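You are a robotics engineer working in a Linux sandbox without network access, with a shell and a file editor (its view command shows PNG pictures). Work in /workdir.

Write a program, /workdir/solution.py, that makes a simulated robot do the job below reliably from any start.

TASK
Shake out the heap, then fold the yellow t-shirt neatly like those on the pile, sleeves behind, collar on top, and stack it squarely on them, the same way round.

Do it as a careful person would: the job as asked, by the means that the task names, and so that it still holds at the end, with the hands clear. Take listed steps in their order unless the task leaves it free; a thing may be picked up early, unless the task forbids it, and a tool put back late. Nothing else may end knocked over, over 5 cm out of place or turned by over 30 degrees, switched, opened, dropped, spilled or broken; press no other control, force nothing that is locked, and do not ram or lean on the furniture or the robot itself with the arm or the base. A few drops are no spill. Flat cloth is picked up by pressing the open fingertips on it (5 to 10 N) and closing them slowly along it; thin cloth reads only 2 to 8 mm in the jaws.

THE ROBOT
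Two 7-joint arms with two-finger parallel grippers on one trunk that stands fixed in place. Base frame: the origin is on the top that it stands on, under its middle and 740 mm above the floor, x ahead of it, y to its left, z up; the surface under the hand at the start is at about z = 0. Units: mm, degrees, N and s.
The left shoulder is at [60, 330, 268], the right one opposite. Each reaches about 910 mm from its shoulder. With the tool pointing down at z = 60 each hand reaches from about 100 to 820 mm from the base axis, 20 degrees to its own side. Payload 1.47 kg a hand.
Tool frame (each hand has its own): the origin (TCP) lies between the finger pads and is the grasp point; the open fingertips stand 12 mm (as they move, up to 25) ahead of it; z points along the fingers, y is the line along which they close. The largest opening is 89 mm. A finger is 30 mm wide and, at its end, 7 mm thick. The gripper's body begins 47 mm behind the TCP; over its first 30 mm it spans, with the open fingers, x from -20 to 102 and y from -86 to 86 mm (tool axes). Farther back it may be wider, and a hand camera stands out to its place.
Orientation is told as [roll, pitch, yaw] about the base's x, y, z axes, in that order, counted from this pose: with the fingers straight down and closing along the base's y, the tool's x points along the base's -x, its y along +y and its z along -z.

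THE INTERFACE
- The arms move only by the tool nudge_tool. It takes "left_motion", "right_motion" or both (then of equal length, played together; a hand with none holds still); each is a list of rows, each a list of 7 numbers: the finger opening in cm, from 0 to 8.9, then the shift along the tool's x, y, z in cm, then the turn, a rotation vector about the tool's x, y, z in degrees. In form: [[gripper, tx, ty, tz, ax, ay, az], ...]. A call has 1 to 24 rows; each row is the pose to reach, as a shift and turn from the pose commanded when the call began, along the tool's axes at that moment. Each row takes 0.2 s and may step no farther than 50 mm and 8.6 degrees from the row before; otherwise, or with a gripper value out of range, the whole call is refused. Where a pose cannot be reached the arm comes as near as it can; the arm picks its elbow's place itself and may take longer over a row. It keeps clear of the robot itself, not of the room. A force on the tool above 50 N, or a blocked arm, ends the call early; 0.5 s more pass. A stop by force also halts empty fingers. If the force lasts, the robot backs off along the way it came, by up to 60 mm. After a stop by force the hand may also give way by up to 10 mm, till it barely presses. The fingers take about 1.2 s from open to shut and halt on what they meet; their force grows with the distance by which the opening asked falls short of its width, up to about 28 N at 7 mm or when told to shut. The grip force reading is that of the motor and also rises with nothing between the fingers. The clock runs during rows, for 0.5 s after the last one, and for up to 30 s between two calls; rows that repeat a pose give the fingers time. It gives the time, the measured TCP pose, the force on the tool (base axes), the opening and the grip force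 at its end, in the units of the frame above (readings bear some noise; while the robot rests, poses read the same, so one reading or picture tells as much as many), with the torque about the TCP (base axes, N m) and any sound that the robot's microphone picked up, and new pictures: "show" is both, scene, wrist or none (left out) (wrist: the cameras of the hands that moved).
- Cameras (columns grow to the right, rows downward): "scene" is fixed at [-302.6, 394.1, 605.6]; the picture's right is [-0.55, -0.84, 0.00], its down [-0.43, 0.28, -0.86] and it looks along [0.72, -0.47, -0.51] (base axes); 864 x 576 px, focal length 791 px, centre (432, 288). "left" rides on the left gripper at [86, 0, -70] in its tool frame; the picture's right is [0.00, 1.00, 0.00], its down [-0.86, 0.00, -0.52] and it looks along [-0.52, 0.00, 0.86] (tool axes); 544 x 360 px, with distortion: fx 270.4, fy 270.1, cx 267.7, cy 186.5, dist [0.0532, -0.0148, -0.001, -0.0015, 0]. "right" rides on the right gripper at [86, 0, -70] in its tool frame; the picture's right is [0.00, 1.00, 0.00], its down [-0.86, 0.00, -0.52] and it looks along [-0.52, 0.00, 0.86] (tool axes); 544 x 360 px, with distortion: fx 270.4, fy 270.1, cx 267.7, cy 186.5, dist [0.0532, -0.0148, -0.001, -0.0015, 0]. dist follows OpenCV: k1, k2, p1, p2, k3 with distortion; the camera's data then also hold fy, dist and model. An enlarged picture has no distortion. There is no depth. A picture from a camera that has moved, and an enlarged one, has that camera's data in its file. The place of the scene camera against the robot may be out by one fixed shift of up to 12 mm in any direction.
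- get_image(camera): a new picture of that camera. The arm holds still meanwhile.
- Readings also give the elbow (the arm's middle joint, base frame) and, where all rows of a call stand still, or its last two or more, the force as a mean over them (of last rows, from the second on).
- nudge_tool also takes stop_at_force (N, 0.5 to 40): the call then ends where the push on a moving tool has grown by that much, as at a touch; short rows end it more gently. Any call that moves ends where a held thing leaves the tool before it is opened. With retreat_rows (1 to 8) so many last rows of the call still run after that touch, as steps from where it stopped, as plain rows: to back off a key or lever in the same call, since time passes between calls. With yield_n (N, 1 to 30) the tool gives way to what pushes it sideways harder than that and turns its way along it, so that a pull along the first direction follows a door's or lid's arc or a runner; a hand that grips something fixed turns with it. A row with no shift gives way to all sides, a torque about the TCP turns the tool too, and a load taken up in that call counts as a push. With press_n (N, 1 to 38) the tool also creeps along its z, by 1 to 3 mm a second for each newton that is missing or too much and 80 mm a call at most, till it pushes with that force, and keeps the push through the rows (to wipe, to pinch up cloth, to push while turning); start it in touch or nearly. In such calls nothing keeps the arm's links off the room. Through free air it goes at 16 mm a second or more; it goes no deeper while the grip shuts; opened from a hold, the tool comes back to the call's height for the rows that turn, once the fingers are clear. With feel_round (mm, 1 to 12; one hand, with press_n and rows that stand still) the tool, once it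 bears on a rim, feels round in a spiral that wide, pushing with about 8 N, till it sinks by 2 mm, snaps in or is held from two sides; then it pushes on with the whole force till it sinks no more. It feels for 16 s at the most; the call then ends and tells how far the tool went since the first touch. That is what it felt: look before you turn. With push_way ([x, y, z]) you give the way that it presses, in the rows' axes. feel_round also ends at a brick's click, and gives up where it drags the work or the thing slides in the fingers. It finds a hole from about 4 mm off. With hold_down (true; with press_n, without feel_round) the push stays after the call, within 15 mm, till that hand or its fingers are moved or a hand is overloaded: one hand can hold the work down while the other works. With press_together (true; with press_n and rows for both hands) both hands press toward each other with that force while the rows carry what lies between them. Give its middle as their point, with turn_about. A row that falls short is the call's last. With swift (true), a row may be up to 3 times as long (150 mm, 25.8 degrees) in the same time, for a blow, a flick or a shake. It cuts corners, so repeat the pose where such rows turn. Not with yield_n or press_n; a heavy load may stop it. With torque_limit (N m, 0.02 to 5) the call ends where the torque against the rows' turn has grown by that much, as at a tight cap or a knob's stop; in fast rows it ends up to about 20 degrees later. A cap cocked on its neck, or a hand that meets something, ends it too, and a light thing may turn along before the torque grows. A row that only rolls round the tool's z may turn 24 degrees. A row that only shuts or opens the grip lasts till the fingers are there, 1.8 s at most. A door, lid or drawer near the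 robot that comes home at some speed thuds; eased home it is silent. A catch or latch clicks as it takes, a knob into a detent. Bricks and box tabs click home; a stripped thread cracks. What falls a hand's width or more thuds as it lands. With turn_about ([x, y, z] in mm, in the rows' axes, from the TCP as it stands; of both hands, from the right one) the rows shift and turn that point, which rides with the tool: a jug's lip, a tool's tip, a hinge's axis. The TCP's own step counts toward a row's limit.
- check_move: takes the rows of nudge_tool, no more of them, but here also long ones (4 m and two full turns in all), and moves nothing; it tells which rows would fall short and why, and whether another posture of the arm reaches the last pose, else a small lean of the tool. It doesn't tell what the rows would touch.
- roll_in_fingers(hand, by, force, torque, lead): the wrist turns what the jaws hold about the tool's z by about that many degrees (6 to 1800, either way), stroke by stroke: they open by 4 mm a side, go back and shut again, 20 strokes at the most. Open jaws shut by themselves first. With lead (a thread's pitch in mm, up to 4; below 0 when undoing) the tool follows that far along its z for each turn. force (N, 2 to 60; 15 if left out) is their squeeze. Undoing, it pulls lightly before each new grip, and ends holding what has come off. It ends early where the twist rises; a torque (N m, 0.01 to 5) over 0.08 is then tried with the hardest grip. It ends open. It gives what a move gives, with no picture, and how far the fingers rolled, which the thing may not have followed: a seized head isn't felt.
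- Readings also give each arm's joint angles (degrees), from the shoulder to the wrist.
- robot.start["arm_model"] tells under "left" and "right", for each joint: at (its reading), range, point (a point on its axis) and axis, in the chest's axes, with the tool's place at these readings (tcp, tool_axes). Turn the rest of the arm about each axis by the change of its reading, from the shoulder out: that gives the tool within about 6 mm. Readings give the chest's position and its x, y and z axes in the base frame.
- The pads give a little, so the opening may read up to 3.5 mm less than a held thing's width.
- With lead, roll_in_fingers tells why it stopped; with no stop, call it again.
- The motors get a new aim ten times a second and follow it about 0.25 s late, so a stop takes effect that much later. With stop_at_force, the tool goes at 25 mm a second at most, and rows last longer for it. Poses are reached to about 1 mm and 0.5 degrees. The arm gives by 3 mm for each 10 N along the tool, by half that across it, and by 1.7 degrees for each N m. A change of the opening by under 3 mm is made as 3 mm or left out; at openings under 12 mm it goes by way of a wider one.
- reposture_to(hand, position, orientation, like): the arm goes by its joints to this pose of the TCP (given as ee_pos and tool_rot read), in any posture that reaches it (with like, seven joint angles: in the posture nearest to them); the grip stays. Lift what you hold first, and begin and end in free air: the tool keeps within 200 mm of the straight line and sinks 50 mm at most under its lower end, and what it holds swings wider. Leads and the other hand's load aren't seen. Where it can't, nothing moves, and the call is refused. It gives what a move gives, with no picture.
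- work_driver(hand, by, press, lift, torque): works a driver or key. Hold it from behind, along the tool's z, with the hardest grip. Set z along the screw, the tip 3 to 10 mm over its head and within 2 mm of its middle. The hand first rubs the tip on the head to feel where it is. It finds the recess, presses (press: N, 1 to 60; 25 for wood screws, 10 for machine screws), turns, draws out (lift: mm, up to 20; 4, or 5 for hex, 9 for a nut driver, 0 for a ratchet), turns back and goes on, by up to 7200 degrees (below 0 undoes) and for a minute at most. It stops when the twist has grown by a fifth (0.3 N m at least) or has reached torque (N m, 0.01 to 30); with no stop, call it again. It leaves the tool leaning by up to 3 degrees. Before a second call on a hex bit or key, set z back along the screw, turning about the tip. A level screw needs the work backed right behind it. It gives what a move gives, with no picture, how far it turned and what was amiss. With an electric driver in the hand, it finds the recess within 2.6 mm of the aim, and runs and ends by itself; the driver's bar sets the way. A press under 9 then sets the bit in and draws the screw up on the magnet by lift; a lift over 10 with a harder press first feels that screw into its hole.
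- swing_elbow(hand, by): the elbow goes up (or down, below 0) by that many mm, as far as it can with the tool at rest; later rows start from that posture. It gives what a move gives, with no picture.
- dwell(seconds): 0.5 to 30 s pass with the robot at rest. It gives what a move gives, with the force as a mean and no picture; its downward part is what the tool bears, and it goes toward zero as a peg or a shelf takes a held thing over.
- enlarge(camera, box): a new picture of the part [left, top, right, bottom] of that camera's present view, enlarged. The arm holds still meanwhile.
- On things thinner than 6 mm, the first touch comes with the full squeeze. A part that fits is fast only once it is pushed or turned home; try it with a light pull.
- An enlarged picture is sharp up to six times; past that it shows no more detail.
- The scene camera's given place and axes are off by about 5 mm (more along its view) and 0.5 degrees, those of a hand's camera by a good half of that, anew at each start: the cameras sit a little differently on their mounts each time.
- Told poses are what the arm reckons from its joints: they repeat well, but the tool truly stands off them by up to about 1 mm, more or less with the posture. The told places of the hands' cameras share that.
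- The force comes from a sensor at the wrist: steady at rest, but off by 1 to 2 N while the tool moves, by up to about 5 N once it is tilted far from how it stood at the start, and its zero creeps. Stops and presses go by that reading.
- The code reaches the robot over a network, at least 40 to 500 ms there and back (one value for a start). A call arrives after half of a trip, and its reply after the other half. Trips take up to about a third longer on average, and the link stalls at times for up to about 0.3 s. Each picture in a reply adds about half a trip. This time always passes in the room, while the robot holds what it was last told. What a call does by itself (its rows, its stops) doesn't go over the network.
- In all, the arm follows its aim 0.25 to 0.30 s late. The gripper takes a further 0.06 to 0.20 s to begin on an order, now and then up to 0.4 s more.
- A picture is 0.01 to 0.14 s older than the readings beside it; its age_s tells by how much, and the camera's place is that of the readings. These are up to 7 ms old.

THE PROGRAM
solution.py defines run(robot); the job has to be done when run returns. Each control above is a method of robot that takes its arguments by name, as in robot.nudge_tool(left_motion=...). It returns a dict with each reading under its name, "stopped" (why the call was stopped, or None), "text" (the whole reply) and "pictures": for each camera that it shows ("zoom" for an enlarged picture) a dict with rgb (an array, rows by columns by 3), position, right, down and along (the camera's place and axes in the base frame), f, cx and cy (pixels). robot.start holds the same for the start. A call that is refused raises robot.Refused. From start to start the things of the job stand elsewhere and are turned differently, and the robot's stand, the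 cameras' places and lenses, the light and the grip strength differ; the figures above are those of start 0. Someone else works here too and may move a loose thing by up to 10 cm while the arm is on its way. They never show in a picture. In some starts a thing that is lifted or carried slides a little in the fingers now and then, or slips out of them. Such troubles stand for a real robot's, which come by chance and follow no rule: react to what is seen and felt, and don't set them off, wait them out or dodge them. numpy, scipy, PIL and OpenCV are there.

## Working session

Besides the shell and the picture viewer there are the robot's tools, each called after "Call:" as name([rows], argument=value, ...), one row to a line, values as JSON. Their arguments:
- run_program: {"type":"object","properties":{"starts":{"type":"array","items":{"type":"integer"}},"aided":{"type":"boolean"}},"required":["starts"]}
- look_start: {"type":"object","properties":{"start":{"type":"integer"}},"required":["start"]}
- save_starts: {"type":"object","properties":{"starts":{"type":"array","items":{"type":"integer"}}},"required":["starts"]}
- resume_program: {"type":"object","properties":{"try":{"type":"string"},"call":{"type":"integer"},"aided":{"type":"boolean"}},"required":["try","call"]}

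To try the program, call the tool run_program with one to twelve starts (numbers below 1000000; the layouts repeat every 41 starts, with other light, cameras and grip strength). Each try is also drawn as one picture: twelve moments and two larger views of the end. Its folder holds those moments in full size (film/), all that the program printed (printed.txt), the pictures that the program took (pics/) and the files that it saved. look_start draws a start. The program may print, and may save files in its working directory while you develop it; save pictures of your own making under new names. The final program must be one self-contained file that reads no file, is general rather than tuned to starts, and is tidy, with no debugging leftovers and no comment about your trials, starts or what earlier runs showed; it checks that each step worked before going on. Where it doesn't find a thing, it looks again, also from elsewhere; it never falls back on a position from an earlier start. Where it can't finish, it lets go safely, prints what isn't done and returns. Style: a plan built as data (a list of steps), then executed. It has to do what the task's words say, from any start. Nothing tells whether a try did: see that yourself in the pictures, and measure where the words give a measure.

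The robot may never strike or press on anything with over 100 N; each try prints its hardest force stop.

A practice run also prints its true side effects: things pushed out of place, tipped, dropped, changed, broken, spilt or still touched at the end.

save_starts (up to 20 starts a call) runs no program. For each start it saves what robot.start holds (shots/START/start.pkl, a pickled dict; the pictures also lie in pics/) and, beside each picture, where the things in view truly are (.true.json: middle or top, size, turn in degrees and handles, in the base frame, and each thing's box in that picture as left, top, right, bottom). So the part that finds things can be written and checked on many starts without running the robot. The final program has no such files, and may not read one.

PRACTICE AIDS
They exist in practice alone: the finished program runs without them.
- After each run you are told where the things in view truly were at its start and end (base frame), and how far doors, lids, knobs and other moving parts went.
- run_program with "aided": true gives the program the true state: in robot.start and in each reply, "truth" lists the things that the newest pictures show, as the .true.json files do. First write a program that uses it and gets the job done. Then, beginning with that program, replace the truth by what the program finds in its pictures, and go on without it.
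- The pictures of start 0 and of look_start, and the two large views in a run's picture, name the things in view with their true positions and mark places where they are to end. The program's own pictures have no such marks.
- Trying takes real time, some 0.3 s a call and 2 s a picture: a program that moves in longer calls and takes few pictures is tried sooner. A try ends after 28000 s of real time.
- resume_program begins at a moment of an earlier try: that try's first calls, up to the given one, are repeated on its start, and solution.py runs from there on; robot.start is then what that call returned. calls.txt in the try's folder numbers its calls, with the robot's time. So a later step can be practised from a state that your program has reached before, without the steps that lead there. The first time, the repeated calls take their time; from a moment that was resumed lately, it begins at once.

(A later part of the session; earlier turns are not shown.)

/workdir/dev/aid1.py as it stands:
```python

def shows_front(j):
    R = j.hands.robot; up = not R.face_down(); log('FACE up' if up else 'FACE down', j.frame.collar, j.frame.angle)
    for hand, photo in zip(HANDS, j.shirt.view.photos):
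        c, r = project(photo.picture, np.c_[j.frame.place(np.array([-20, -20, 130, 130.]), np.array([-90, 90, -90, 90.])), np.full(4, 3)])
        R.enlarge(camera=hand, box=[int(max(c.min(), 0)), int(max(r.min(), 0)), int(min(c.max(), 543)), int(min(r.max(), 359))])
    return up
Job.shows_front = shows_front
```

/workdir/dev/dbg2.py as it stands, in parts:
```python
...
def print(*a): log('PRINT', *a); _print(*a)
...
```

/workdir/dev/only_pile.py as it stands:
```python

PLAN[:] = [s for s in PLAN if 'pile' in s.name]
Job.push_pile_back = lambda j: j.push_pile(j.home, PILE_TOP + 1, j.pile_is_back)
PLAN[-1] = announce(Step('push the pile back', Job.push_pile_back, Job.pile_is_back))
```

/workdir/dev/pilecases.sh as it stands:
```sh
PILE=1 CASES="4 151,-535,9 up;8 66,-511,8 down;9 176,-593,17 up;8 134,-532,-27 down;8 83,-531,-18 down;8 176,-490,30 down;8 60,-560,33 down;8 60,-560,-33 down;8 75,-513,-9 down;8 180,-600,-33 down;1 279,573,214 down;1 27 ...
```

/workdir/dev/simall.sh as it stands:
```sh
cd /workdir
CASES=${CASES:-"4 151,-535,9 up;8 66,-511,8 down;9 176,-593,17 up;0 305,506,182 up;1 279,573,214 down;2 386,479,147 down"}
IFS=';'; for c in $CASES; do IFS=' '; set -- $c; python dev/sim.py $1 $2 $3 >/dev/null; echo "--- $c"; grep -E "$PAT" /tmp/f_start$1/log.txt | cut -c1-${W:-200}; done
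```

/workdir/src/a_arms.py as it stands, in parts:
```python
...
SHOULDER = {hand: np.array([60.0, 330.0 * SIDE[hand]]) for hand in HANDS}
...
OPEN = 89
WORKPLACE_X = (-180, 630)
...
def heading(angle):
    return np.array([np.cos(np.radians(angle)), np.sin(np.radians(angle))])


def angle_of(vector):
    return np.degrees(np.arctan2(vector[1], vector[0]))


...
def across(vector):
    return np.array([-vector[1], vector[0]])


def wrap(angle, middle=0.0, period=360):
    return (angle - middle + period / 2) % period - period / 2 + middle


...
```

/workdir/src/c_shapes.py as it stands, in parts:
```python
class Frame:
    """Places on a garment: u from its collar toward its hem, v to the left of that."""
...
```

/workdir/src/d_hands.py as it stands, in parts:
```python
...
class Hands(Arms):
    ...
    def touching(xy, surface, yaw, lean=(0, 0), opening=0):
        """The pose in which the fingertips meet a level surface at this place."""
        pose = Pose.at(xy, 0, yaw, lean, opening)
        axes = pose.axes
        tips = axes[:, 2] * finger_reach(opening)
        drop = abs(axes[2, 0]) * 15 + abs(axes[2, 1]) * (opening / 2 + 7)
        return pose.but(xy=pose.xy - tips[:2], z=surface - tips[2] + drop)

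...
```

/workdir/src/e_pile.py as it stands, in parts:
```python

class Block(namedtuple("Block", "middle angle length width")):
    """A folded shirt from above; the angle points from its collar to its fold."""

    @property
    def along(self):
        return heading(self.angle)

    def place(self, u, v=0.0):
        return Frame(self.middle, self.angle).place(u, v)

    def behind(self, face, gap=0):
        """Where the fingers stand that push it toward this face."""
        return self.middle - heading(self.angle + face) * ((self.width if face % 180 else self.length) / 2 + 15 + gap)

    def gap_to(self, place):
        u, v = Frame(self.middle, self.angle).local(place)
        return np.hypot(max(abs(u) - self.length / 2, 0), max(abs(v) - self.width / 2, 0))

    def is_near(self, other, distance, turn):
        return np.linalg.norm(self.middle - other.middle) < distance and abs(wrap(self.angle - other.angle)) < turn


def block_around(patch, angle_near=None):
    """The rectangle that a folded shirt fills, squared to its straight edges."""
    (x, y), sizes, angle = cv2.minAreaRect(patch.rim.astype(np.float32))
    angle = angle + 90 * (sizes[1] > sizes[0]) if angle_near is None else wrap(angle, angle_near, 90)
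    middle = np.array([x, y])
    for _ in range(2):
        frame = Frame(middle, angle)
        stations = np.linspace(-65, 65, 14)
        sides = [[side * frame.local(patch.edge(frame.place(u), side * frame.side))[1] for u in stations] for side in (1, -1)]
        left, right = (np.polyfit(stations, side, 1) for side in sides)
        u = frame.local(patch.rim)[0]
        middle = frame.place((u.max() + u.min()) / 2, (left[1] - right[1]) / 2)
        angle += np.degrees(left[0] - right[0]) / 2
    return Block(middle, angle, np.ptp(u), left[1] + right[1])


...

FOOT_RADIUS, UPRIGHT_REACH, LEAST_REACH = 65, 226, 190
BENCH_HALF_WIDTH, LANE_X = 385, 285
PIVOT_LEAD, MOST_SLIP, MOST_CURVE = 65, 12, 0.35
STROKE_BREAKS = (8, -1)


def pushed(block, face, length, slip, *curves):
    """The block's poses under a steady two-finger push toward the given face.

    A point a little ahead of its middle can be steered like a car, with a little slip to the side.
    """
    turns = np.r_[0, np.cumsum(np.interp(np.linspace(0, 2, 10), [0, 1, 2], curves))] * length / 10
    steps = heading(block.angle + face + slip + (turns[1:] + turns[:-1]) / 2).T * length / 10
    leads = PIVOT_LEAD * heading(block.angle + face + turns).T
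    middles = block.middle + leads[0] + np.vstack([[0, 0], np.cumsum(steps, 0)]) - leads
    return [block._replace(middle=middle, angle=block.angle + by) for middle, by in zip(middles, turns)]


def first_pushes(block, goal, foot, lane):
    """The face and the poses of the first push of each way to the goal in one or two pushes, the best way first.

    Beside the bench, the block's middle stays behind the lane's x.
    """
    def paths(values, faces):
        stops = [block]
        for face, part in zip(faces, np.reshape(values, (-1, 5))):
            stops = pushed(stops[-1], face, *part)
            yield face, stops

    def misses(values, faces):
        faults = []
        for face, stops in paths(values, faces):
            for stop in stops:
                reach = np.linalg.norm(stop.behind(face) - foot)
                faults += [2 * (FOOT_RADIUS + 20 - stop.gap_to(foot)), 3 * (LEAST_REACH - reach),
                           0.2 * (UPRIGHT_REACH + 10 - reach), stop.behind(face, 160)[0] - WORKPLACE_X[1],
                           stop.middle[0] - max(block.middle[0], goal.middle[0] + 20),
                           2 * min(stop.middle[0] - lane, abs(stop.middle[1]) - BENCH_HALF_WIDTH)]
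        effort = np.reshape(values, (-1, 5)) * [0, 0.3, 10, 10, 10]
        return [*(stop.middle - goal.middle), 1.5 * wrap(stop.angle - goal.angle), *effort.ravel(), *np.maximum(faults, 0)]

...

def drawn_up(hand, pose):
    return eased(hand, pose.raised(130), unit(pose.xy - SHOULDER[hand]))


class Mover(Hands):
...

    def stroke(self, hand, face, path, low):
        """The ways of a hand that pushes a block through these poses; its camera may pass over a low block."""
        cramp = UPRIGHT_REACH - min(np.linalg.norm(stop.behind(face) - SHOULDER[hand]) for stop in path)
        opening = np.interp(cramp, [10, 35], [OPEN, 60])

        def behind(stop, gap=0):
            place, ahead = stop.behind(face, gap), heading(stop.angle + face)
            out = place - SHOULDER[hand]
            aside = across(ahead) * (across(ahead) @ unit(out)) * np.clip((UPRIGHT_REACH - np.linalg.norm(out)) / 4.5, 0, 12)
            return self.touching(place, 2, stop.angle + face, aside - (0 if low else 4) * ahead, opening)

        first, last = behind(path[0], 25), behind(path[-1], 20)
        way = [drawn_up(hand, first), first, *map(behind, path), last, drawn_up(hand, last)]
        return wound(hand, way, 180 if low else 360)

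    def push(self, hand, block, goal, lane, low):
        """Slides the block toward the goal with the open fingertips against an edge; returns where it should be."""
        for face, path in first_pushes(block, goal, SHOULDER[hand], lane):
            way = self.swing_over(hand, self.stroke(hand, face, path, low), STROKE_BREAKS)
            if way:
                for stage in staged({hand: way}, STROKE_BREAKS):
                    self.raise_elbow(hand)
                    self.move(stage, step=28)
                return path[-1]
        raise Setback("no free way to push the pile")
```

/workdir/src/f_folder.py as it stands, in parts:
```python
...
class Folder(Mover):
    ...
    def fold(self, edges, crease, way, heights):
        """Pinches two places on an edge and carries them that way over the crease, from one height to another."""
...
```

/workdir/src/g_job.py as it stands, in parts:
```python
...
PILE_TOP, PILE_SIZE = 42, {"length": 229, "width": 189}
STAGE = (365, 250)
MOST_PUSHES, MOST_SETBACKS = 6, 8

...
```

```bash
cd /workdir; python -c "import scipy,numpy,cv2,sys; print(scipy.__version__,numpy.__version__,cv2.__version__,sys.version)"; python - <<'E'
p='src/e_pile.py'; s=open(p).read()
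a=s.index('class Block('); b=s.index('def block_around(')
s=s[:a]+'''class Block(namedtuple("Block", "middle angle length width")):
    """A folded shirt from above, or arrays of its poses with x and y first; the angle points from collar to fold."""

    @property
    def along(self):
        return heading(self.angle)

    def place(self, u, v=0.0):
        return Frame(self.middle, self.angle).place(u, v)

    def stop(self, index):
        return self._replace(middle=self.middle[:, index], angle=self.angle[index])

    def behind(self, face, gap=0):
        """Where the fingers stand that push it in this direction, counted from its own."""
        return self.middle - heading(self.angle + face) * ((self.width if face % 180 else self.length) / 2 + 15 + gap)

    def gap_to(self, place):
        u, v = (np.abs(((place - self.middle) * way).sum(0)) for way in (self.along, across(self.along)))
        return np.hypot(np.maximum(u - self.length / 2, 0), np.maximum(v - self.width / 2, 0))

    def is_near(self, other, distance, turn):
        return np.linalg.norm(self.middle - other.middle) < distance and abs(wrap(self.angle - other.angle)) < turn


'''+s[b:]
a=s.index('FOOT_RADIUS, UPRIGHT'); b=s.index('def drawn_up(')
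s=s[:a]+'''FOOT_RADIUS, UPRIGHT_REACH, LEAST_REACH = 65, 226, 190
BENCH_HALF_WIDTH, LANE_X, STAGE = 385, 285, (365, 250)
PIVOT_LEAD, MOST_SLIP, MOST_CURVE = 65, 12, 0.35
STROKE_BREAKS = (8, -1)


def pushed(block, face, length, slip, first_curve, last_curve):
    """The block's poses under steady two-finger pushes, one push for each of the values.

    A point a little ahead of its middle can be steered like a car, with a little slip to the side.
    """
    share = np.linspace(0, 1, 11)[:, None]
    angles = block.angle + length * share * (first_curve + (last_curve - first_curve) * share / 2)
    steps = heading((angles[1:] + angles[:-1]) / 2 + face + slip) * length / 10
    leads = PIVOT_LEAD * heading(angles + face)
    gone = np.pad(np.cumsum(steps, 1), ((0, 0), (1, 0), (0, 0)))
    return block._replace(middle=block.middle.reshape(2, 1, -1) + leads[:, :1] + gone - leads, angle=angles)


def first_pushes(hand, block, goal, lane, bare):
    """The face and the poses of the first push of each good way to the goal in one or two pushes, the best first.

    Beside the bench the pile's middle stays behind the lane's x; a bare pile is not pushed from the bench's middle.
    """
    foot = SHOULDER[hand][:, None, None]

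    def paths(values, faces):
        start = block
        for face, part in zip(faces, values.reshape(len(faces), 4, -1)):
            path = pushed(start, face, *part)
            start = path.stop(-1)
            yield face, path, part

    def cost(values, faces):
        total = 0
        for face, path, (length, slip, *curves) in paths(values, faces):
            (x, y), reach = path.middle, np.linalg.norm(path.behind(face) - foot, axis=0)
            faults = [FOOT_RADIUS + 15 - path.gap_to(foot), LEAST_REACH - reach, 0.1 * (UPRIGHT_REACH + 10 - reach),
                      path.behind(face, 160)[0] - WORKPLACE_X[1], x - max(block.middle[0], goal.middle[0] + 20),
                      np.minimum(x - lane, np.abs(y) - BENCH_HALF_WIDTH), STAGE[1] - 15 - np.abs(y),
                      bare * (190 - np.abs(path.behind(face)[1]))]
            effort = 8 + 0.02 * length + 0.04 * slip**2 + 40 * np.square(curves).sum(0)
            total += np.maximum(faults, 0).sum((0, 1)) + effort
        end = path.stop(-1)
        return total + np.linalg.norm([*(end.middle - goal.middle[:, None]), 2 * wrap(end.angle - goal.angle)], axis=0)

    nearer = 90 * np.floor((angle_of(goal.middle - block.middle) - block.angle) / 90)
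    limits = [(0, 500), (-MOST_SLIP, MOST_SLIP), (-MOST_CURVE, MOST_CURVE), (-MOST_CURVE, MOST_CURVE)]
    fits = []
    for faces in ([nearer], [nearer + 90], [nearer, nearer + 90], [nearer + 90, nearer]):
        fit = optimize.differential_evolution(cost, limits * len(faces), args=(faces,), popsize=20, maxiter=120, tol=0.02,
                                              seed=0, polish=False, vectorized=True, updating="deferred")
        face, path, _ = next(paths(fit.x, faces))
        fits.append((fit.fun, face, [block._replace(middle=middle, angle=angle)
                                     for middle, angle in zip(path.middle[..., 0].T, path.angle[:, 0])]))
    fits.sort(key=lambda fit: fit[0])
    return [(face, path) for total, face, path in fits if total < fits[0][0] + 40]


'''+s[b:]
s=s.replace("first_pushes(block, goal, SHOULDER[hand], lane)","first_pushes(hand, block, goal, lane, bare)").replace("path, low)","path, bare)").replace("lane, low)","lane, bare)").replace("if low else","if bare else").replace("its camera may pass over a low block","its camera may pass over a bare pile")
open(p,'w').write(s)
p='src/g_job.py'; s=open(p).read()
s=s.replace("STAGE = (365, 250)\n","")
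open(p,'w').write(s)
E
time bash dev/pilecases.sh
```

```text
1.16.1 2.3.5 4.12.0 3.13.15 (main, Aug  5 2026, 12:25:43) [GCC 15.3.0]
--- 4 151,-535,9 up
PUSH 0.0 [150.7, -535.0] 8.8 -> [284.4, -524.1] 10.4 r 227.9
PUSH 90.0 [284.4, -524.1] 10.4 -> [365.1, -250.0] 0.0 r 254.9
PUSH -90.0 [365.1, -250.0] 0.0 -> [352.8, -362.4] 23.9 r 257.6
PUSH -180.0 [352.8, -362.4] 23.7 -> [150.4, -535.2] 8.9 r 275.5
--- 8 66,-511,8 down
PUSH 0.0 [66.0, -510.5] 7.8 -> [382.0, -339.0] 14.2 r 192.1
    room -19 [(0, 'right', 'rear', -19, [1, 0], [-87, -531, 109, -352, 0, 0, 61], [-126, -36, 0, 169, 0, 46, 46]), (1, 'right', 'joint', (-1, 6, [-39, -33, 36, 182, 43, 3
    swing room -19 [-101.0, -24.0, 0.0, 111.0, 7.0, 120.0, -165.0] [-126.0, -42.0, -0.0, 165.0, -0.0, 57.0, 46.0]
PUSH 90.0 [382.0, -339.0] 14.1 -> [364.9, -250.0] -0.0 r 306.3
PUSH -90.0 [364.9, -250.0] 0.0 -> [364.9, -353.2] 30.8 r 258.8
PUSH -180.0 [364.7, -353.7] 31.0 -> [70.9, -540.8] 7.9 r 230.9
PUSH 90.0 [70.9, -540.8] 7.7 -> [66.0, -510.5] 7.8 r 289.7
--- 9 176,-593,17 up
PUSH 0.0 [175.7, -593.5] 17.0 -> [265.8, -564.2] 9.4 r 267.0
PUSH 90.0 [265.7, -564.5] 9.2 -> [365.0, -250.0] -0.1 r 248.8
PUSH -90.0 [365.0, -250.0] 0.0 -> [206.6, -587.4] 14.3 r 190.4
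    room -13 [(1, 'right', 'joint', (-5, 8, [-24, -42, -40, 186, -54, 40, -115], [176, -460, 27, -76, 4, 5, 60])), (1, 'right', 'rear', -13, [8, 13], [176, -460, 27, -76,
PUSH -90.0 [365.0, -250.0] 0.0 -> [185.5, -600.6] 10.2 r 189.2
    room -13 [(1, 'right', 'joint', (-5, 8, [-29, -42, -42, 186, -56, 41, -116], [164, -471, 27, -80, 4, 5, 60])), (1, 'right', 'rear', -13, [8, 13], [164, -471, 27, -80,
PRINT push the pile back no free way to push the pile
--- 8 134,-532,-27 down
PUSH -270.0 [134.0, -532.0] -26.8 -> [365.9, -249.4] -0.2 r 216.2
PUSH -450.0 [365.9, -249.4] 0.0 -> [145.5, -542.0] -33.8 r 190.1
--- 8 83,-531,-18 down
PUSH -360.0 [83.1, -531.1] -17.9 -> [249.1, -572.5] -0.5 r 189.8
    room 4 [(0, 'right', 'rear', 4, [1, 0], [-65, -486, 113, -378, -2, -6, 60], [-127, -46, 0, 173, -2, 59, 73])]
    swing room 4 [-95.0, -20.0, 0.0, 108.0, 7.0, 120.0, -165.0] [-127.0, -51.0, -0.0, 167.0, -2.0, 69.0, 72.0]
PUSH -270.0 [249.1, -572.5] -0.9 -> [365.0, -250.0] -0.0 r 251.3
PUSH -450.0 [365.0, -250.0] 0.0 -> [185.7, -556.9] -15.9 r 197.5
PUSH -180.0 [185.7, -556.9] -15.6 -> [83.1, -531.1] -17.9 r 281.9
--- 8 176,-490,30 down
PUSH 0.0 [176.0, -490.0] 30.1 -> [384.6, -299.3] 16.0 r 190.0
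    room 6 [(1, 'right', 'joint', (-3, 5, [-21, -34, 30, 184, 38, 33, 135], [241, -342, 25, -344, 1, -3, 60]))]
    room 6 [(1, 'right', 'joint', (-3, 5, [-21, -34, 30, 184, 38, 33, -45], [241, -342, 25, -164, 1, -3, 60]))]
PUSH 90.0 [384.7, -299.6] 15.8 -> [365.0, -249.9] 0.0 r 306.5
PUSH -90.0 [365.0, -249.9] 0.0 -> [362.2, -354.3] 24.5 r 267.7
PUSH -180.0 [362.2, -354.8] 24.5 -> [175.9, -490.0] 30.2 r 246.8
--- 8 60,-560,33 down
PUSH 0.0 [59.8, -560.5] 33.0 -> [384.5, -345.4] 14.5 r 190.9
PUSH 90.0 [384.5, -345.5] 14.4 -> [364.9, -249.9] -0.0 r 306.2
PUSH -90.0 [364.9, -249.9] 0.0 -> [196.4, -571.1] -3.7 r 194.9
PUSH 180.0 [196.4, -571.5] -3.8 -> [60.3, -560.5] 32.6 r 194.4
--- 8 60,-560,-33 down
PUSH -360.0 [60.0, -559.8] -32.9 -> [192.8, -636.4] -9.7 r 193.1
    room 5 [(0, 'right', 'rear', 5, [1, 0], [-71, -478, 113, -393, -4, -6, 62], [-131, -45, 0, 172, -1, 59, 83])]
    swing room -5 [-101.0, -15.0, 0.0, 104.0, 7.0, 119.0, -164.0] [-130.0, -50.0, -0.0, 167.0, -1.0, 70.0, 83.0]
PUSH -270.0 [192.9, -636.4] -9.6 -> [364.8, -250.0] -0.0 r 246.3
PUSH -450.0 [364.8, -250.0] 0.0 -> [109.0, -615.0] -40.8 r 235.3
PUSH -180.0 [109.1, -615.0] -41.0 -> [60.0, -560.0] -32.8 r 319.3
--- 8 75,-513,-9 down
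PUSH -360.0 [74.6, -513.3] -8.8 -> [261.3, -542.6] 4.9 r 198.9
    room -11 [(0, 'right', 'joint', (2, 3, [-130, -21, 0, 179, -3, 24, 62], [-78, -491, 23, -369, 0, -3, 69])), (0, 'right', 'rear', -11, [1, 0], [-78, -491, 109, -369, 0
    swing room -11 [-98.0, -24.0, 0.0, 111.0, 7.0, 120.0, -165.0] [-129.0, -50.0, -0.0, 168.0, -2.0, 64.0, 60.0]
PUSH -270.0 [260.7, -542.7] 4.9 -> [364.9, -250.0] -0.1 r 245.4
PUSH -450.0 [364.9, -250.0] 0.0 -> [184.0, -557.2] -20.4 r 204.6
PUSH -180.0 [184.0, -557.2] -20.3 -> [74.7, -513.2] -8.8 r 248.2
--- 8 180,-600,-33 down
PUSH -180.0 [180.0, -599.8] -32.9 -> [127.8, -567.0] -35.5 r 357.1
PUSH -270.0 [127.8, -567.0] -35.3 -> [364.9, -250.1] -0.0 r 235.9
PUSH -450.0 [364.9, -250.1] 0.0 -> [179.5, -599.6] -32.6 r 251.6
--- 1 279,573,214 down
PUSH -360.0 [278.6, 573.0] -145.9 -> [197.4, 520.5] -145.3 r 359.5
PUSH -270.0 [197.3, 520.0] -145.3 -> [364.9, 250.1] 180.0 r 247.3
PUSH 0.0 [364.9, 250.1] -180.0 -> [247.4, 256.1] 169.4 r 329.5
    room -8 [(0, 'left', 'front', -8, [0, 0], [520, 250, 145, 180, 4, 0, 89], [9, 8, 0, 121, 1, 55, 9])]
    swing room -8 [5.0, 1.0, 0.0, 86.0, 9.0, 119.0, -162.0] [9.0, 8.0, 0.0, 121.0, 1.0, 55.0, 9.0]
PRINT push the pile back no free way to push the pile
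--- 1 279,480,214 down
PUSH -360.0 [278.6, 480.1] -145.9 -> [248.6, 460.3] -145.4 r 358.7
PUSH -270.0 [248.6, 459.8] -145.3 -> [365.1, 250.1] 179.9 r 250.2
PUSH 0.0 [365.1, 250.1] -180.0 -> [239.7, 250.3] 163.5 r 325.4
    room -8 [(0, 'left', 'front', -8, [0, 0], [520, 250, 145, 180, 4, 0, 89], [9, 8, 0, 121, 1, 55, 9])]
    swing room -8 [5.0, 1.0, 0.0, 86.0, 9.0, 119.0, -162.0] [9.0, 8.0, 0.0, 121.0, 1.0, 55.0, 9.0]
PUSH -90.0 [365.1, 250.1] -180.0 -> [260.8, 475.2] -147.8 r 264.5
--- 1 279,480,147 down
PUSH -270.0 [279.2, 479.5] 146.9 -> [260.9, 435.1] 134.9 r 332.9
PUSH -180.0 [260.5, 435.2] 134.5 -> [384.9, 313.2] 164.2 r 190.7
    room 6 [(1, 'left', 'joint', (-3, 5, [-20, -32, 20, 184, 28, 31, -44], [241, 355, 25, 164, 1, 4, 60]))]
    room 6 [(1, 'left', 'joint', (-3, 5, [-20, -32, 20, 184, 28, 31, 136], [241, 355, 25, 344, 1, 4, 60]))]
PUSH -270.0 [384.9, 313.2] 164.4 -> [365.0, 250.0] -180.0 r 306.3
PUSH -90.0 [365.0, 250.0] -180.0 -> [356.6, 347.3] 148.9 r 251.8
PUSH 0.0 [356.6, 347.3] 149.1 -> [257.5, 472.5] 144.2 r 307.8
--- 1 390,573,214 down
    swing room 9 [71.0, -3.0, -40.0, 84.0, 13.0, 120.0, -144.0] [-45.0, 24.0, 1.0, 56.0, 10.0, 127.0, -158.0]
PUSH -360.0 [390.0, 572.9] -145.9 -> [291.3, 506.8] -152.6 r 419.3
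    swing room 5 [-45.0, 24.0, 1.0, 56.0, 10.0, 127.0, -158.0] [-36.0, 23.0, 0.0, 101.0, -0.0, 56.0, -2.0]
PUSH -270.0 [291.1, 506.4] -152.6 -> [365.1, 250.0] 179.9 r 306.0
PUSH -90.0 [365.1, 250.0] -180.0 -> [390.0, 573.0] -145.9 r 331.3
--- 1 390,573,147 down
real	0m35.081s
user	0m36.473s
sys	0m1.250s
```

```bash
cd /workdir; python - <<'E'
p='src/e_pile.py'; s=open(p).read()
s=s.replace("FOOT_RADIUS, UPRIGHT_REACH, LEAST_REACH = 65, 226, 190","FOOT_RADIUS, UPRIGHT_REACH, WRIST_SHIFT = 65, 226, 4.6")
s=s.replace("STROKE_BREAKS = (8, -1)\n","MOST_SIDE_LEAN, BACK_LEAN = 9, 4\nSTROKE_BREAKS = (8, -1)\n")
s=s.replace('''            (x, y), reach = path.middle, np.linalg.norm(path.behind(face) - foot, axis=0)
            faults = [FOOT_RADIUS + 15 - path.gap_to(foot), LEAST_REACH - reach, 0.1 * (UPRIGHT_REACH + 10 - reach),
                      path.behind(face, 160)[0] - WORKPLACE_X[1], x - max(block.middle[0], goal.middle[0] + 20),
                      np.minimum(x - lane, np.abs(y) - BENCH_HALF_WIDTH), STAGE[1] - 15 - np.abs(y),
                      bare * (190 - np.abs(path.behind(face)[1]))]
''','''            (x, y), (cramp, sideways) = path.middle, cramping(path, face, foot, bare)
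            faults = [FOOT_RADIUS + 15 - path.gap_to(foot), 0.1 * (cramp + 10),
                      2 * (cramp - WRIST_SHIFT * MOST_SIDE_LEAN * np.abs(sideways)),
                      10 * (path.behind(face, 160)[0] - WORKPLACE_X[1]), x - max(block.middle[0], goal.middle[0] + 20),
                      np.minimum(x - lane, np.abs(y) - BENCH_HALF_WIDTH), STAGE[1] - 15 - np.abs(y),
                      bare * (190 - np.abs(path.behind(face)[1]))]
''')
s=s.replace('''def first_pushes(''','''def cramping(block, face, foot, bare):
    """How much too near its foot the pushing arm's wrist is, and how much a lean to the left would help that."""
    out = block.behind(face, (not bare) * BACK_LEAN * WRIST_SHIFT) - foot
    reach = np.linalg.norm(out, axis=0)
    return UPRIGHT_REACH - reach, (across(heading(block.angle + face)) * out).sum(0) / reach


def first_pushes(''')
a=s.index('        cramp = UPRIGHT_REACH - min('); b=s.index('        first, last = behind(')
s=s[:a]+'''        def side_lean(stop):
            cramp, sideways = cramping(stop, face, SHOULDER[hand], bare)
            return np.sign(sideways) * np.clip(cramp / WRIST_SHIFT / max(abs(sideways), 0.3), 0, MOST_SIDE_LEAN)

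        opening = np.interp(max(abs(side_lean(stop)) for stop in path), [3, MOST_SIDE_LEAN], [OPEN, 60])

        def behind(stop, gap=0):
            ahead = heading(stop.angle + face)
            lean = side_lean(stop) * across(ahead) - (not bare) * BACK_LEAN * ahead
            return self.touching(stop.behind(face, gap), 2, stop.angle + face, lean, opening)

'''+s[b:]
open(p,'w').write(s)
E
time N=120 bash dev/pilecases.sh | cut -c1-150
```

```text
--- 4 151,-535,9 up
PUSH 0.0 [150.7, -535.0] 8.8 -> [284.2, -525.8] 10.0 r 227.9
PUSH 90.0 [284.1, -526.1] 9.9 -> [364.9, -249.9] -0.2 r 252.9
PUSH -90.0 [364.9, -249.9] 0.0 -> [231.8, -534.7] -0.7 r 197.6
PUSH -180.0 [231.9, -534.7] -0.9 -> [150.7, -535.0] 8.8 r 286.5
--- 8 66,-511,8 down
PUSH 0.0 [66.0, -510.5] 7.8 -> [385.0, -337.4] 18.0 r 199.8
    room -19 [(0, 'right', 'rear', -19, [1, 0], [-87, -531, 108, -352, 0, 0, 65], [-126, -35, 0, 169, 0, 46, 46])]
    swing room -19 [-101.0, -24.0, 0.0, 111.0, 7.0, 120.0, -165.0] [-126.0, -42.0, -0.0, 165.0, -0.0, 57.0, 46.0]
PUSH 90.0 [385.0, -337.3] 17.9 -> [365.0, -249.9] -0.0 r 306.4
PUSH -90.0 [365.0, -249.9] 0.0 -> [182.9, -554.3] -19.5 r 200.2
PUSH 180.0 [182.9, -554.3] -19.4 -> [65.9, -510.4] 7.7 r 211.2
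--- 9 176,-593,17 up
PUSH 0.0 [175.7, -593.5] 17.0 -> [260.0, -563.6] 3.4 r 251.5
PUSH 90.0 [260.0, -563.6] 3.0 -> [364.9, -250.2] 0.0 r 247.5
PUSH -90.0 [364.9, -250.2] 0.0 -> [224.4, -592.5] 7.7 r 213.2
PUSH -180.0 [224.4, -592.5] 7.7 -> [175.8, -593.4] 16.9 r 329.3
--- 8 134,-532,-27 down
PUSH -270.0 [134.0, -532.0] -26.8 -> [367.1, -251.0] 0.6 r 216.3
PUSH -450.0 [367.1, -251.0] 0.9 -> [146.3, -539.9] -32.7 r 187.2
--- 8 83,-531,-18 down
PUSH -360.0 [83.1, -531.1] -17.9 -> [249.6, -573.9] 0.4 r 189.8
    room 3 [(0, 'right', 'rear', 3, [1, 0], [-65, -486, 114, -378, -2, -8, 64], [-126, -43, 0, 171, -3, 60, 74])]
    swing room 3 [-95.0, -20.0, 0.0, 108.0, 7.0, 120.0, -165.0] [-126.0, -48.0, -0.0, 166.0, -3.0, 70.0, 73.0]
PUSH -270.0 [249.6, -574.7] 0.9 -> [365.1, -250.0] -0.0 r 254.9
PUSH -450.0 [365.1, -250.0] 0.0 -> [182.8, -557.0] -15.9 r 195.3
PUSH -180.0 [182.8, -557.0] -15.6 -> [83.0, -531.0] -17.9 r 281.6
--- 8 176,-490,30 down
PUSH 0.0 [176.0, -490.0] 30.1 -> [385.4, -315.2] 20.5 r 201.1
PUSH 90.0 [385.4, -315.2] 20.3 -> [364.6, -250.1] 0.2 r 306.5
PUSH -90.0 [364.6, -250.1] 0.0 -> [360.5, -354.9] 23.8 r 267.1
PUSH -180.0 [360.5, -354.9] 23.7 -> [176.0, -490.0] 30.1 r 247.1
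--- 8 60,-560,33 down
PUSH 0.0 [59.8, -560.5] 33.0 -> [383.9, -344.2] 17.1 r 193.7
PUSH 90.0 [383.0, -344.3] 17.4 -> [364.9, -250.0] 0.1 r 306.6
PUSH -90.0 [364.9, -250.0] 0.0 -> [194.6, -578.3] -7.9 r 204.8
PUSH 180.0 [194.6, -578.3] -7.7 -> [59.8, -560.7] 32.9 r 193.6
--- 8 60,-560,-33 down
PUSH -360.0 [60.0, -559.8] -32.9 -> [185.2, -635.7] -9.3 r 193.1
    room 5 [(0, 'right', 'rear', 5, [1, 0], [-71, -478, 112, -393, -4, -6, 69], [-131, -44, 0, 172, -1, 59, 83])]
    swing room -5 [-101.0, -15.0, 0.0, 104.0, 7.0, 119.0, -164.0] [-130.0, -49.0, -0.0, 167.0, -1.0, 70.0, 83.0]
PUSH -270.0 [185.2, -635.7] -8.6 -> [364.9, -250.0] -0.0 r 253.6
PUSH -450.0 [364.9, -250.0] 0.0 -> [108.4, -614.6] -44.2 r 240.9
PUSH -180.0 [108.4, -615.0] -44.1 -> [60.1, -559.8] -32.9 r 319.2
--- 8 75,-513,-9 down
PUSH -360.0 [74.6, -513.3] -8.8 -> [282.3, -524.5] 9.7 r 198.9
    room -12 [(0, 'right', 'rear', -12, [1, 0], [-78, -492, 111, -369, -1, -6, 72], [-127, -41, 0, 171, -4, 56, 64])]
    swing room -12 [-98.0, -24.0, 0.0, 111.0, 7.0, 120.0, -165.0] [-127.0, -46.0, -0.0, 166.0, -4.0, 66.0, 63.0]
PUSH -270.0 [281.8, -524.5] 9.7 -> [364.9, -249.9] -0.0 r 254.7
PUSH -450.0 [364.9, -249.9] 0.0 -> [180.6, -552.0] -20.3 r 198.4
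PUSH -180.0 [180.6, -552.0] -20.0 -> [74.6, -513.2] -8.8 r 248.1
--- 8 180,-600,-33 down
PUSH -180.0 [180.0, -599.8] -32.9 -> [137.4, -572.1] -32.8 r 363.5
PUSH -270.0 [137.3, -572.7] -32.8 -> [365.1, -250.1] -0.0 r 234.0
PUSH -450.0 [365.1, -250.1] 0.0 -> [179.3, -599.3] -32.7 r 251.5
--- 1 279,573,214 down
PUSH -360.0 [278.6, 573.0] -145.9 -> [200.7, 520.2] -146.9 r 360.8
PUSH -270.0 [200.5, 519.8] -146.9 -> [364.9, 249.9] -179.8 r 245.4
PUSH -90.0 [364.9, 249.9] -180.0 -> [259.3, 564.4] -150.8 r 281.9
--- 1 279,480,214 down
PUSH -360.0 [278.6, 480.1] -145.9 -> [245.0, 459.0] -145.4 r 355.0
PUSH -270.0 [245.0, 458.6] -145.3 -> [365.0, 250.0] 180.0 r 249.3
PUSH -90.0 [365.0, 250.0] -180.0 -> [263.6, 473.5] -147.2 r 267.9
--- 1 279,480,147 down
PUSH -270.0 [279.2, 479.5] 146.9 -> [256.9, 429.9] 135.1 r 326.6
PUSH -180.0 [257.0, 429.5] 135.5 -> [384.9, 318.9] 160.0 r 198.3
PUSH -270.0 [384.9, 318.9] 160.1 -> [364.4, 249.6] 179.9 r 306.0
PUSH -90.0 [364.4, 249.6] -180.0 -> [355.2, 348.4] 148.0 r 248.6
PUSH 0.0 [354.6, 348.5] 148.2 -> [260.2, 471.2] 143.8 r 309.0
--- 1 390,573,214 down
    swing room 9 [71.0, -3.0, -40.0, 84.0, 13.0, 120.0, -144.0] [-45.0, 24.0, 1.0, 56.0, 10.0, 127.0, -158.0]
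PUSH -360.0 [390.0, 572.9] -145.9 -> [294.8, 508.3] -154.7 r 422.4
    swing room 5 [-45.0, 24.0, 1.0, 56.0, 10.0, 127.0, -158.0] [-36.0, 23.0, 0.0, 101.0, -0.0, 56.0, -2.0]
PUSH -270.0 [294.8, 508.3] -154.9 -> [365.1, 250.1] 179.9 r 306.5
PUSH -90.0 [365.1, 250.1] -180.0 -> [389.9, 573.1] -145.9 r 327.4
--- 1 390,573,147 down
    swing room 8 [71.0, -3.0, -40.0, 84.0, 13.0, 120.0, -144.0] [-45.0, 24.0, 1.0, 56.0, 10.0, 127.0, -158.0]
PUSH -270.0 [390.5, 572.9] 147.0 -> [364.7, 249.8] -179.9 r 296.7
PUSH -90.0 [364.7, 249.8] -180.0 -> [390.5, 572.9] 147.0 r 274.5
real	0m30.078s
user	0m31.905s
sys	0m1.214s
```

```bash
cd /workdir; cat src/[a-y]_*.py dev/dbg.py dev/dbg2.py dev/aid1.py dev/only_pile.py > solution.py; python -c "import ast;ast.parse(open('solution.py').read())"
```

```text
(no output)
```

Call:
run_program(starts=[4,8,9,11,16,17,18,26,5,7,12,24], aided=true)

```text
start 4: the program ran to its end; ended at 93 s after 37 calls; force stops 0; side effects: none; picture: runs/033_start4/film.png
truly, at the start (base frame, mm): yellow t-shirt middle [223.0, 8.0, 32.0], its own corners (two of the hem, then the upper outer ends) [[227.0, -71.0, 1.0], [218.0, 1.0, 1.0], [321.0, 57.0, 1.0], [146.0, -47.0, 1.0]], the middle of its top edge [245.0, 92.0, 5.0], 20% lying open
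truly, at the end (base frame, mm): yellow t-shirt middle [223.0, 8.0, 32.0], its own corners (two of the hem, then the upper outer ends) [[227.0, -71.0, 1.0], [218.0, 1.0, 1.0], [321.0, 57.0, 1.0], [146.0, -47.0, 1.0]], the middle of its top edge [245.0, 92.0, 5.0], 20% lying open; folded yellow t-shirt middle [157.0, -534.0, 31.0], turned 98.0 degrees

start 8: the program ran to its end; ended at 78 s after 37 calls; force stops 0; side effects: none; picture: runs/033_start8/film.png
truly, at the start (base frame, mm): yellow t-shirt middle [241.0, 2.0, 32.0], its own corners (two of the hem, then the upper outer ends) [[237.0, 81.0, 1.0], [246.0, 9.0, 1.0], [143.0, -47.0, 1.0], [318.0, 57.0, 1.0]], the middle of its top edge [219.0, -82.0, 5.0], 21% lying open
truly, at the end (base frame, mm): yellow t-shirt middle [241.0, 2.0, 32.0], its own corners (two of the hem, then the upper outer ends) [[237.0, 81.0, 1.0], [246.0, 9.0, 1.0], [143.0, -47.0, 1.0], [318.0, 57.0, 1.0]], the middle of its top edge [219.0, -82.0, 5.0], 21% lying open; folded yellow t-shirt middle [76.0, -531.0, 31.0], turned 97.0 degrees

start 9: the program ran to its end; ended at 89 s after 36 calls; force stops 0; side effects: none; picture: runs/033_start9/film.png
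truly, at the start (base frame, mm): yellow t-shirt middle [241.0, 2.0, 32.0], its own corners (two of the hem, then the upper outer ends) [[237.0, 81.0, 1.0], [246.0, 9.0, 1.0], [143.0, -47.0, 1.0], [318.0, 57.0, 1.0]], the middle of its top edge [219.0, -82.0, 5.0], 21% lying open
truly, at the end (base frame, mm): yellow t-shirt middle [241.0, 2.0, 32.0], its own corners (two of the hem, then the upper outer ends) [[237.0, 81.0, 1.0], [246.0, 9.0, 1.0], [143.0, -47.0, 1.0], [318.0, 57.0, 1.0]], the middle of its top edge [219.0, -82.0, 5.0], 21% lying open; folded yellow t-shirt middle [120.0, -578.0, 31.0], turned 77.0 degrees

start 11: the program ran to its end; ended at 161 s after 61 calls; force stops 0; side effects: none; picture: runs/033_start11/film.png
truly, at the start (base frame, mm): yellow t-shirt middle [241.0, -48.0, 32.0], its own corners (two of the hem, then the upper outer ends) [[237.0, 31.0, 1.0], [246.0, -41.0, 1.0], [143.0, -97.0, 1.0], [318.0, 7.0, 1.0]], the middle of its top edge [219.0, -132.0, 5.0], 21% lying open
truly, at the end (base frame, mm): yellow t-shirt middle [242.0, -48.0, 31.0], its own corners (two of the hem, then the upper outer ends) [[237.0, 31.0, 1.0], [246.0, -41.0, 1.0], [143.0, -97.0, 1.0], [318.0, 7.0, 1.0]], the middle of its top edge [219.0, -132.0, 5.0], 21% lying open; folded yellow t-shirt middle [142.0, -545.0, 31.0], turned 64.0 degrees; folded yellow t-shirt middle [140.0, -545.0, 10.0], turned 64.0 degrees
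check failed: push the pile near

start 16: the program ran to its end; ended at 87 s after 36 calls; force stops 0; side effects: none; picture: runs/033_start16/film.png
truly, at the start (base frame, mm): yellow t-shirt middle [241.0, 2.0, 32.0], its own corners (two of the hem, then the upper outer ends) [[237.0, 81.0, 1.0], [246.0, 9.0, 1.0], [143.0, -47.0, 1.0], [318.0, 57.0, 1.0]], the middle of its top edge [219.0, -82.0, 5.0], 21% lying open
truly, at the end (base frame, mm): yellow t-shirt middle [241.0, 2.0, 32.0], its own corners (two of the hem, then the upper outer ends) [[237.0, 81.0, 1.0], [246.0, 9.0, 1.0], [143.0, -47.0, 1.0], [318.0, 57.0, 1.0]], the middle of its top edge [219.0, -82.0, 5.0], 21% lying open; folded yellow t-shirt middle [92.0, -533.0, 31.0], turned 73.0 degrees; folded yellow t-shirt middle [88.0, -529.0, 10.0], turned 72.0 degrees

start 17: the program ran to its end; ended at 164 s after 62 calls; force stops 0; side effects: none; picture: runs/033_start17/film.png
truly, at the start (base frame, mm): yellow t-shirt middle [241.0, -48.0, 32.0], its own corners (two of the hem, then the upper outer ends) [[237.0, 31.0, 1.0], [246.0, -41.0, 1.0], [143.0, -97.0, 1.0], [318.0, 7.0, 1.0]], the middle of its top edge [219.0, -132.0, 5.0], 21% lying open; folded yellow t-shirt middle [176.0, -502.0, 31.0], turned 94.0 degrees; folded yellow t-shirt middle [163.0, -509.0, 10.0], turned 91.0 degrees
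truly, at the end (base frame, mm): yellow t-shirt middle [241.0, -48.0, 32.0], its own corners (two of the hem, then the upper outer ends) [[237.0, 31.0, 1.0], [246.0, -41.0, 1.0], [143.0, -97.0, 1.0], [318.0, 7.0, 1.0]], the middle of its top edge [219.0, -132.0, 5.0], 21% lying open; folded yellow t-shirt middle [178.0, -484.0, 31.0], turned 100.0 degrees; folded yellow t-shirt middle [172.0, -488.0, 10.0], turned 97.0 degrees

start 18: the program ran to its end; ended at 84 s after 36 calls; force stops 0; side effects: none; picture: runs/033_start18/film.png
truly, at the start (base frame, mm): yellow t-shirt middle [223.0, 8.0, 32.0], its own corners (two of the hem, then the upper outer ends) [[227.0, -71.0, 1.0], [218.0, 1.0, 1.0], [321.0, 57.0, 1.0], [146.0, -47.0, 1.0]], the middle of its top edge [245.0, 92.0, 5.0], 20% lying open
truly, at the end (base frame, mm): yellow t-shirt middle [223.0, 8.0, 32.0], its own corners (two of the hem, then the upper outer ends) [[227.0, -71.0, 1.0], [218.0, 1.0, 1.0], [321.0, 57.0, 1.0], [146.0, -47.0, 1.0]], the middle of its top edge [245.0, 92.0, 5.0], 20% lying open; folded yellow t-shirt middle [87.0, -522.0, 31.0], turned 81.0 degrees; folded yellow t-shirt middle [82.0, -513.0, 10.0], turned 80.0 degrees

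start 26: the program ran to its end; ended at 92 s after 35 calls; force stops 0; side effects: none; picture: runs/033_start26/film.png
truly, at the start (base frame, mm): yellow t-shirt middle [223.0, 8.0, 32.0], its own corners (two of the hem, then the upper outer ends) [[227.0, -71.0, 1.0], [218.0, 1.0, 1.0], [321.0, 57.0, 1.0], [146.0, -47.0, 1.0]], the middle of its top edge [245.0, 92.0, 5.0], 20% lying open
truly, at the end (base frame, mm): yellow t-shirt middle [223.0, 8.0, 32.0], its own corners (two of the hem, then the upper outer ends) [[227.0, -71.0, 1.0], [218.0, 1.0, 1.0], [321.0, 57.0, 1.0], [146.0, -47.0, 1.0]], the middle of its top edge [245.0, 92.0, 5.0], 20% lying open; folded yellow t-shirt middle [162.0, -579.0, 31.0], turned 111.0 degrees

start 5: the program ran to its end; ended at 146 s after 59 calls; force stops 0; side effects: none; picture: runs/033_start5/film.png
truly, at the start (base frame, mm): yellow t-shirt middle [209.0, 48.0, 32.0], its own corners (two of the hem, then the upper outer ends) [[213.0, -31.0, 1.0], [204.0, 41.0, 1.0], [307.0, 97.0, 1.0], [132.0, -7.0, 1.0]], the middle of its top edge [231.0, 132.0, 5.0], 21% lying open
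truly, at the end (base frame, mm): yellow t-shirt middle [221.0, 66.0, 28.0], its own corners (two of the hem, then the upper outer ends) [[216.0, -30.0, 2.0], [219.0, 50.0, 1.0], [322.0, 176.0, 1.0], [132.0, -6.0, 1.0]], the middle of its top edge [229.0, 152.0, 5.0], 25% lying open; folded yellow t-shirt middle [335.0, 558.0, 31.0], turned -53.0 degrees
check failed: push the pile back

start 7: the program ran to its end; ended at 123 s after 62 calls; force stops 0; side effects: tee pile was pushed out of place; child tee is still touched; picture: runs/033_start7/film.png
truly, at the start (base frame, mm): yellow t-shirt middle [209.0, 48.0, 32.0], its own corners (two of the hem, then the upper outer ends) [[213.0, -31.0, 1.0], [204.0, 41.0, 1.0], [307.0, 98.0, 1.0], [132.0, -7.0, 1.0]], the middle of its top edge [231.0, 132.0, 5.0], 21% lying open; folded yellow t-shirt middle [279.0, 479.0, 31.0], turned -108.0 degrees
truly, at the end (base frame, mm): yellow t-shirt middle [170.0, 383.0, 22.0], its own corners (two of the hem, then the upper outer ends) [[246.0, 257.0, 2.0], [178.0, 374.0, 2.0], [262.0, 429.0, 1.0], [86.0, 324.0, 1.0]], the middle of its top edge [179.0, 480.0, 8.0], 24% lying open
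check failed: push the pile near
push the pile back no free way to push the pile

start 12: the program ran to its end; ended at 39 s after 23 calls; force stops 0; side effects: none; picture: runs/033_start12/film.png
truly, at the start (base frame, mm): yellow t-shirt middle [227.0, 42.0, 32.0], its own corners (two of the hem, then the upper outer ends) [[223.0, 121.0, 1.0], [232.0, 49.0, 1.0], [129.0, -7.0, 1.0], [304.0, 97.0, 1.0]], the middle of its top edge [205.0, -42.0, 5.0], 20% lying open; folded yellow t-shirt middle [386.0, 494.0, 31.0], turned -123.0 degrees; folded yellow t-shirt middle [394.0, 496.0, 10.0], turned -125.0 degrees
truly, at the end (base frame, mm): yellow t-shirt middle [233.0, 84.0, 29.0], its own corners (two of the hem, then the upper outer ends) [[185.0, 137.0, 1.0], [230.0, 82.0, 2.0], [176.0, -25.0, 1.0], [278.0, 210.0, 1.0]], the middle of its top edge [275.0, -1.0, 6.0], 24% lying open; folded yellow t-shirt middle [400.0, 475.0, 31.0], turned -121.0 degrees; folded yellow t-shirt middle [406.0, 474.0, 10.0], turned -121.0 degrees

start 24: the program ran to its end; ended at 66 s after 29 calls; force stops 0; side effects: none; picture: runs/033_start24/film.png
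truly, at the start (base frame, mm): yellow t-shirt middle [209.0, 48.0, 32.0], its own corners (two of the hem, then the upper outer ends) [[213.0, -31.0, 1.0], [204.0, 41.0, 1.0], [307.0, 98.0, 1.0], [132.0, -7.0, 1.0]], the middle of its top edge [231.0, 132.0, 5.0], 21% lying open; folded yellow t-shirt middle [302.0, 549.0, 31.0], turned -76.0 degrees; folded yellow t-shirt middle [312.0, 561.0, 10.0], turned -79.0 degrees
truly, at the end (base frame, mm): yellow t-shirt middle [212.0, 56.0, 29.0], its own corners (two of the hem, then the upper outer ends) [[213.0, -31.0, 1.0], [209.0, 44.0, 1.0], [302.0, 159.0, 5.0], [132.0, -7.0, 1.0]], the middle of its top edge [228.0, 140.0, 5.0], 22% lying open; folded yellow t-shirt middle [313.0, 545.0, 31.0], turned -75.0 degrees; folded yellow t-shirt middle [322.0, 550.0, 10.0], turned -76.0 degrees
```

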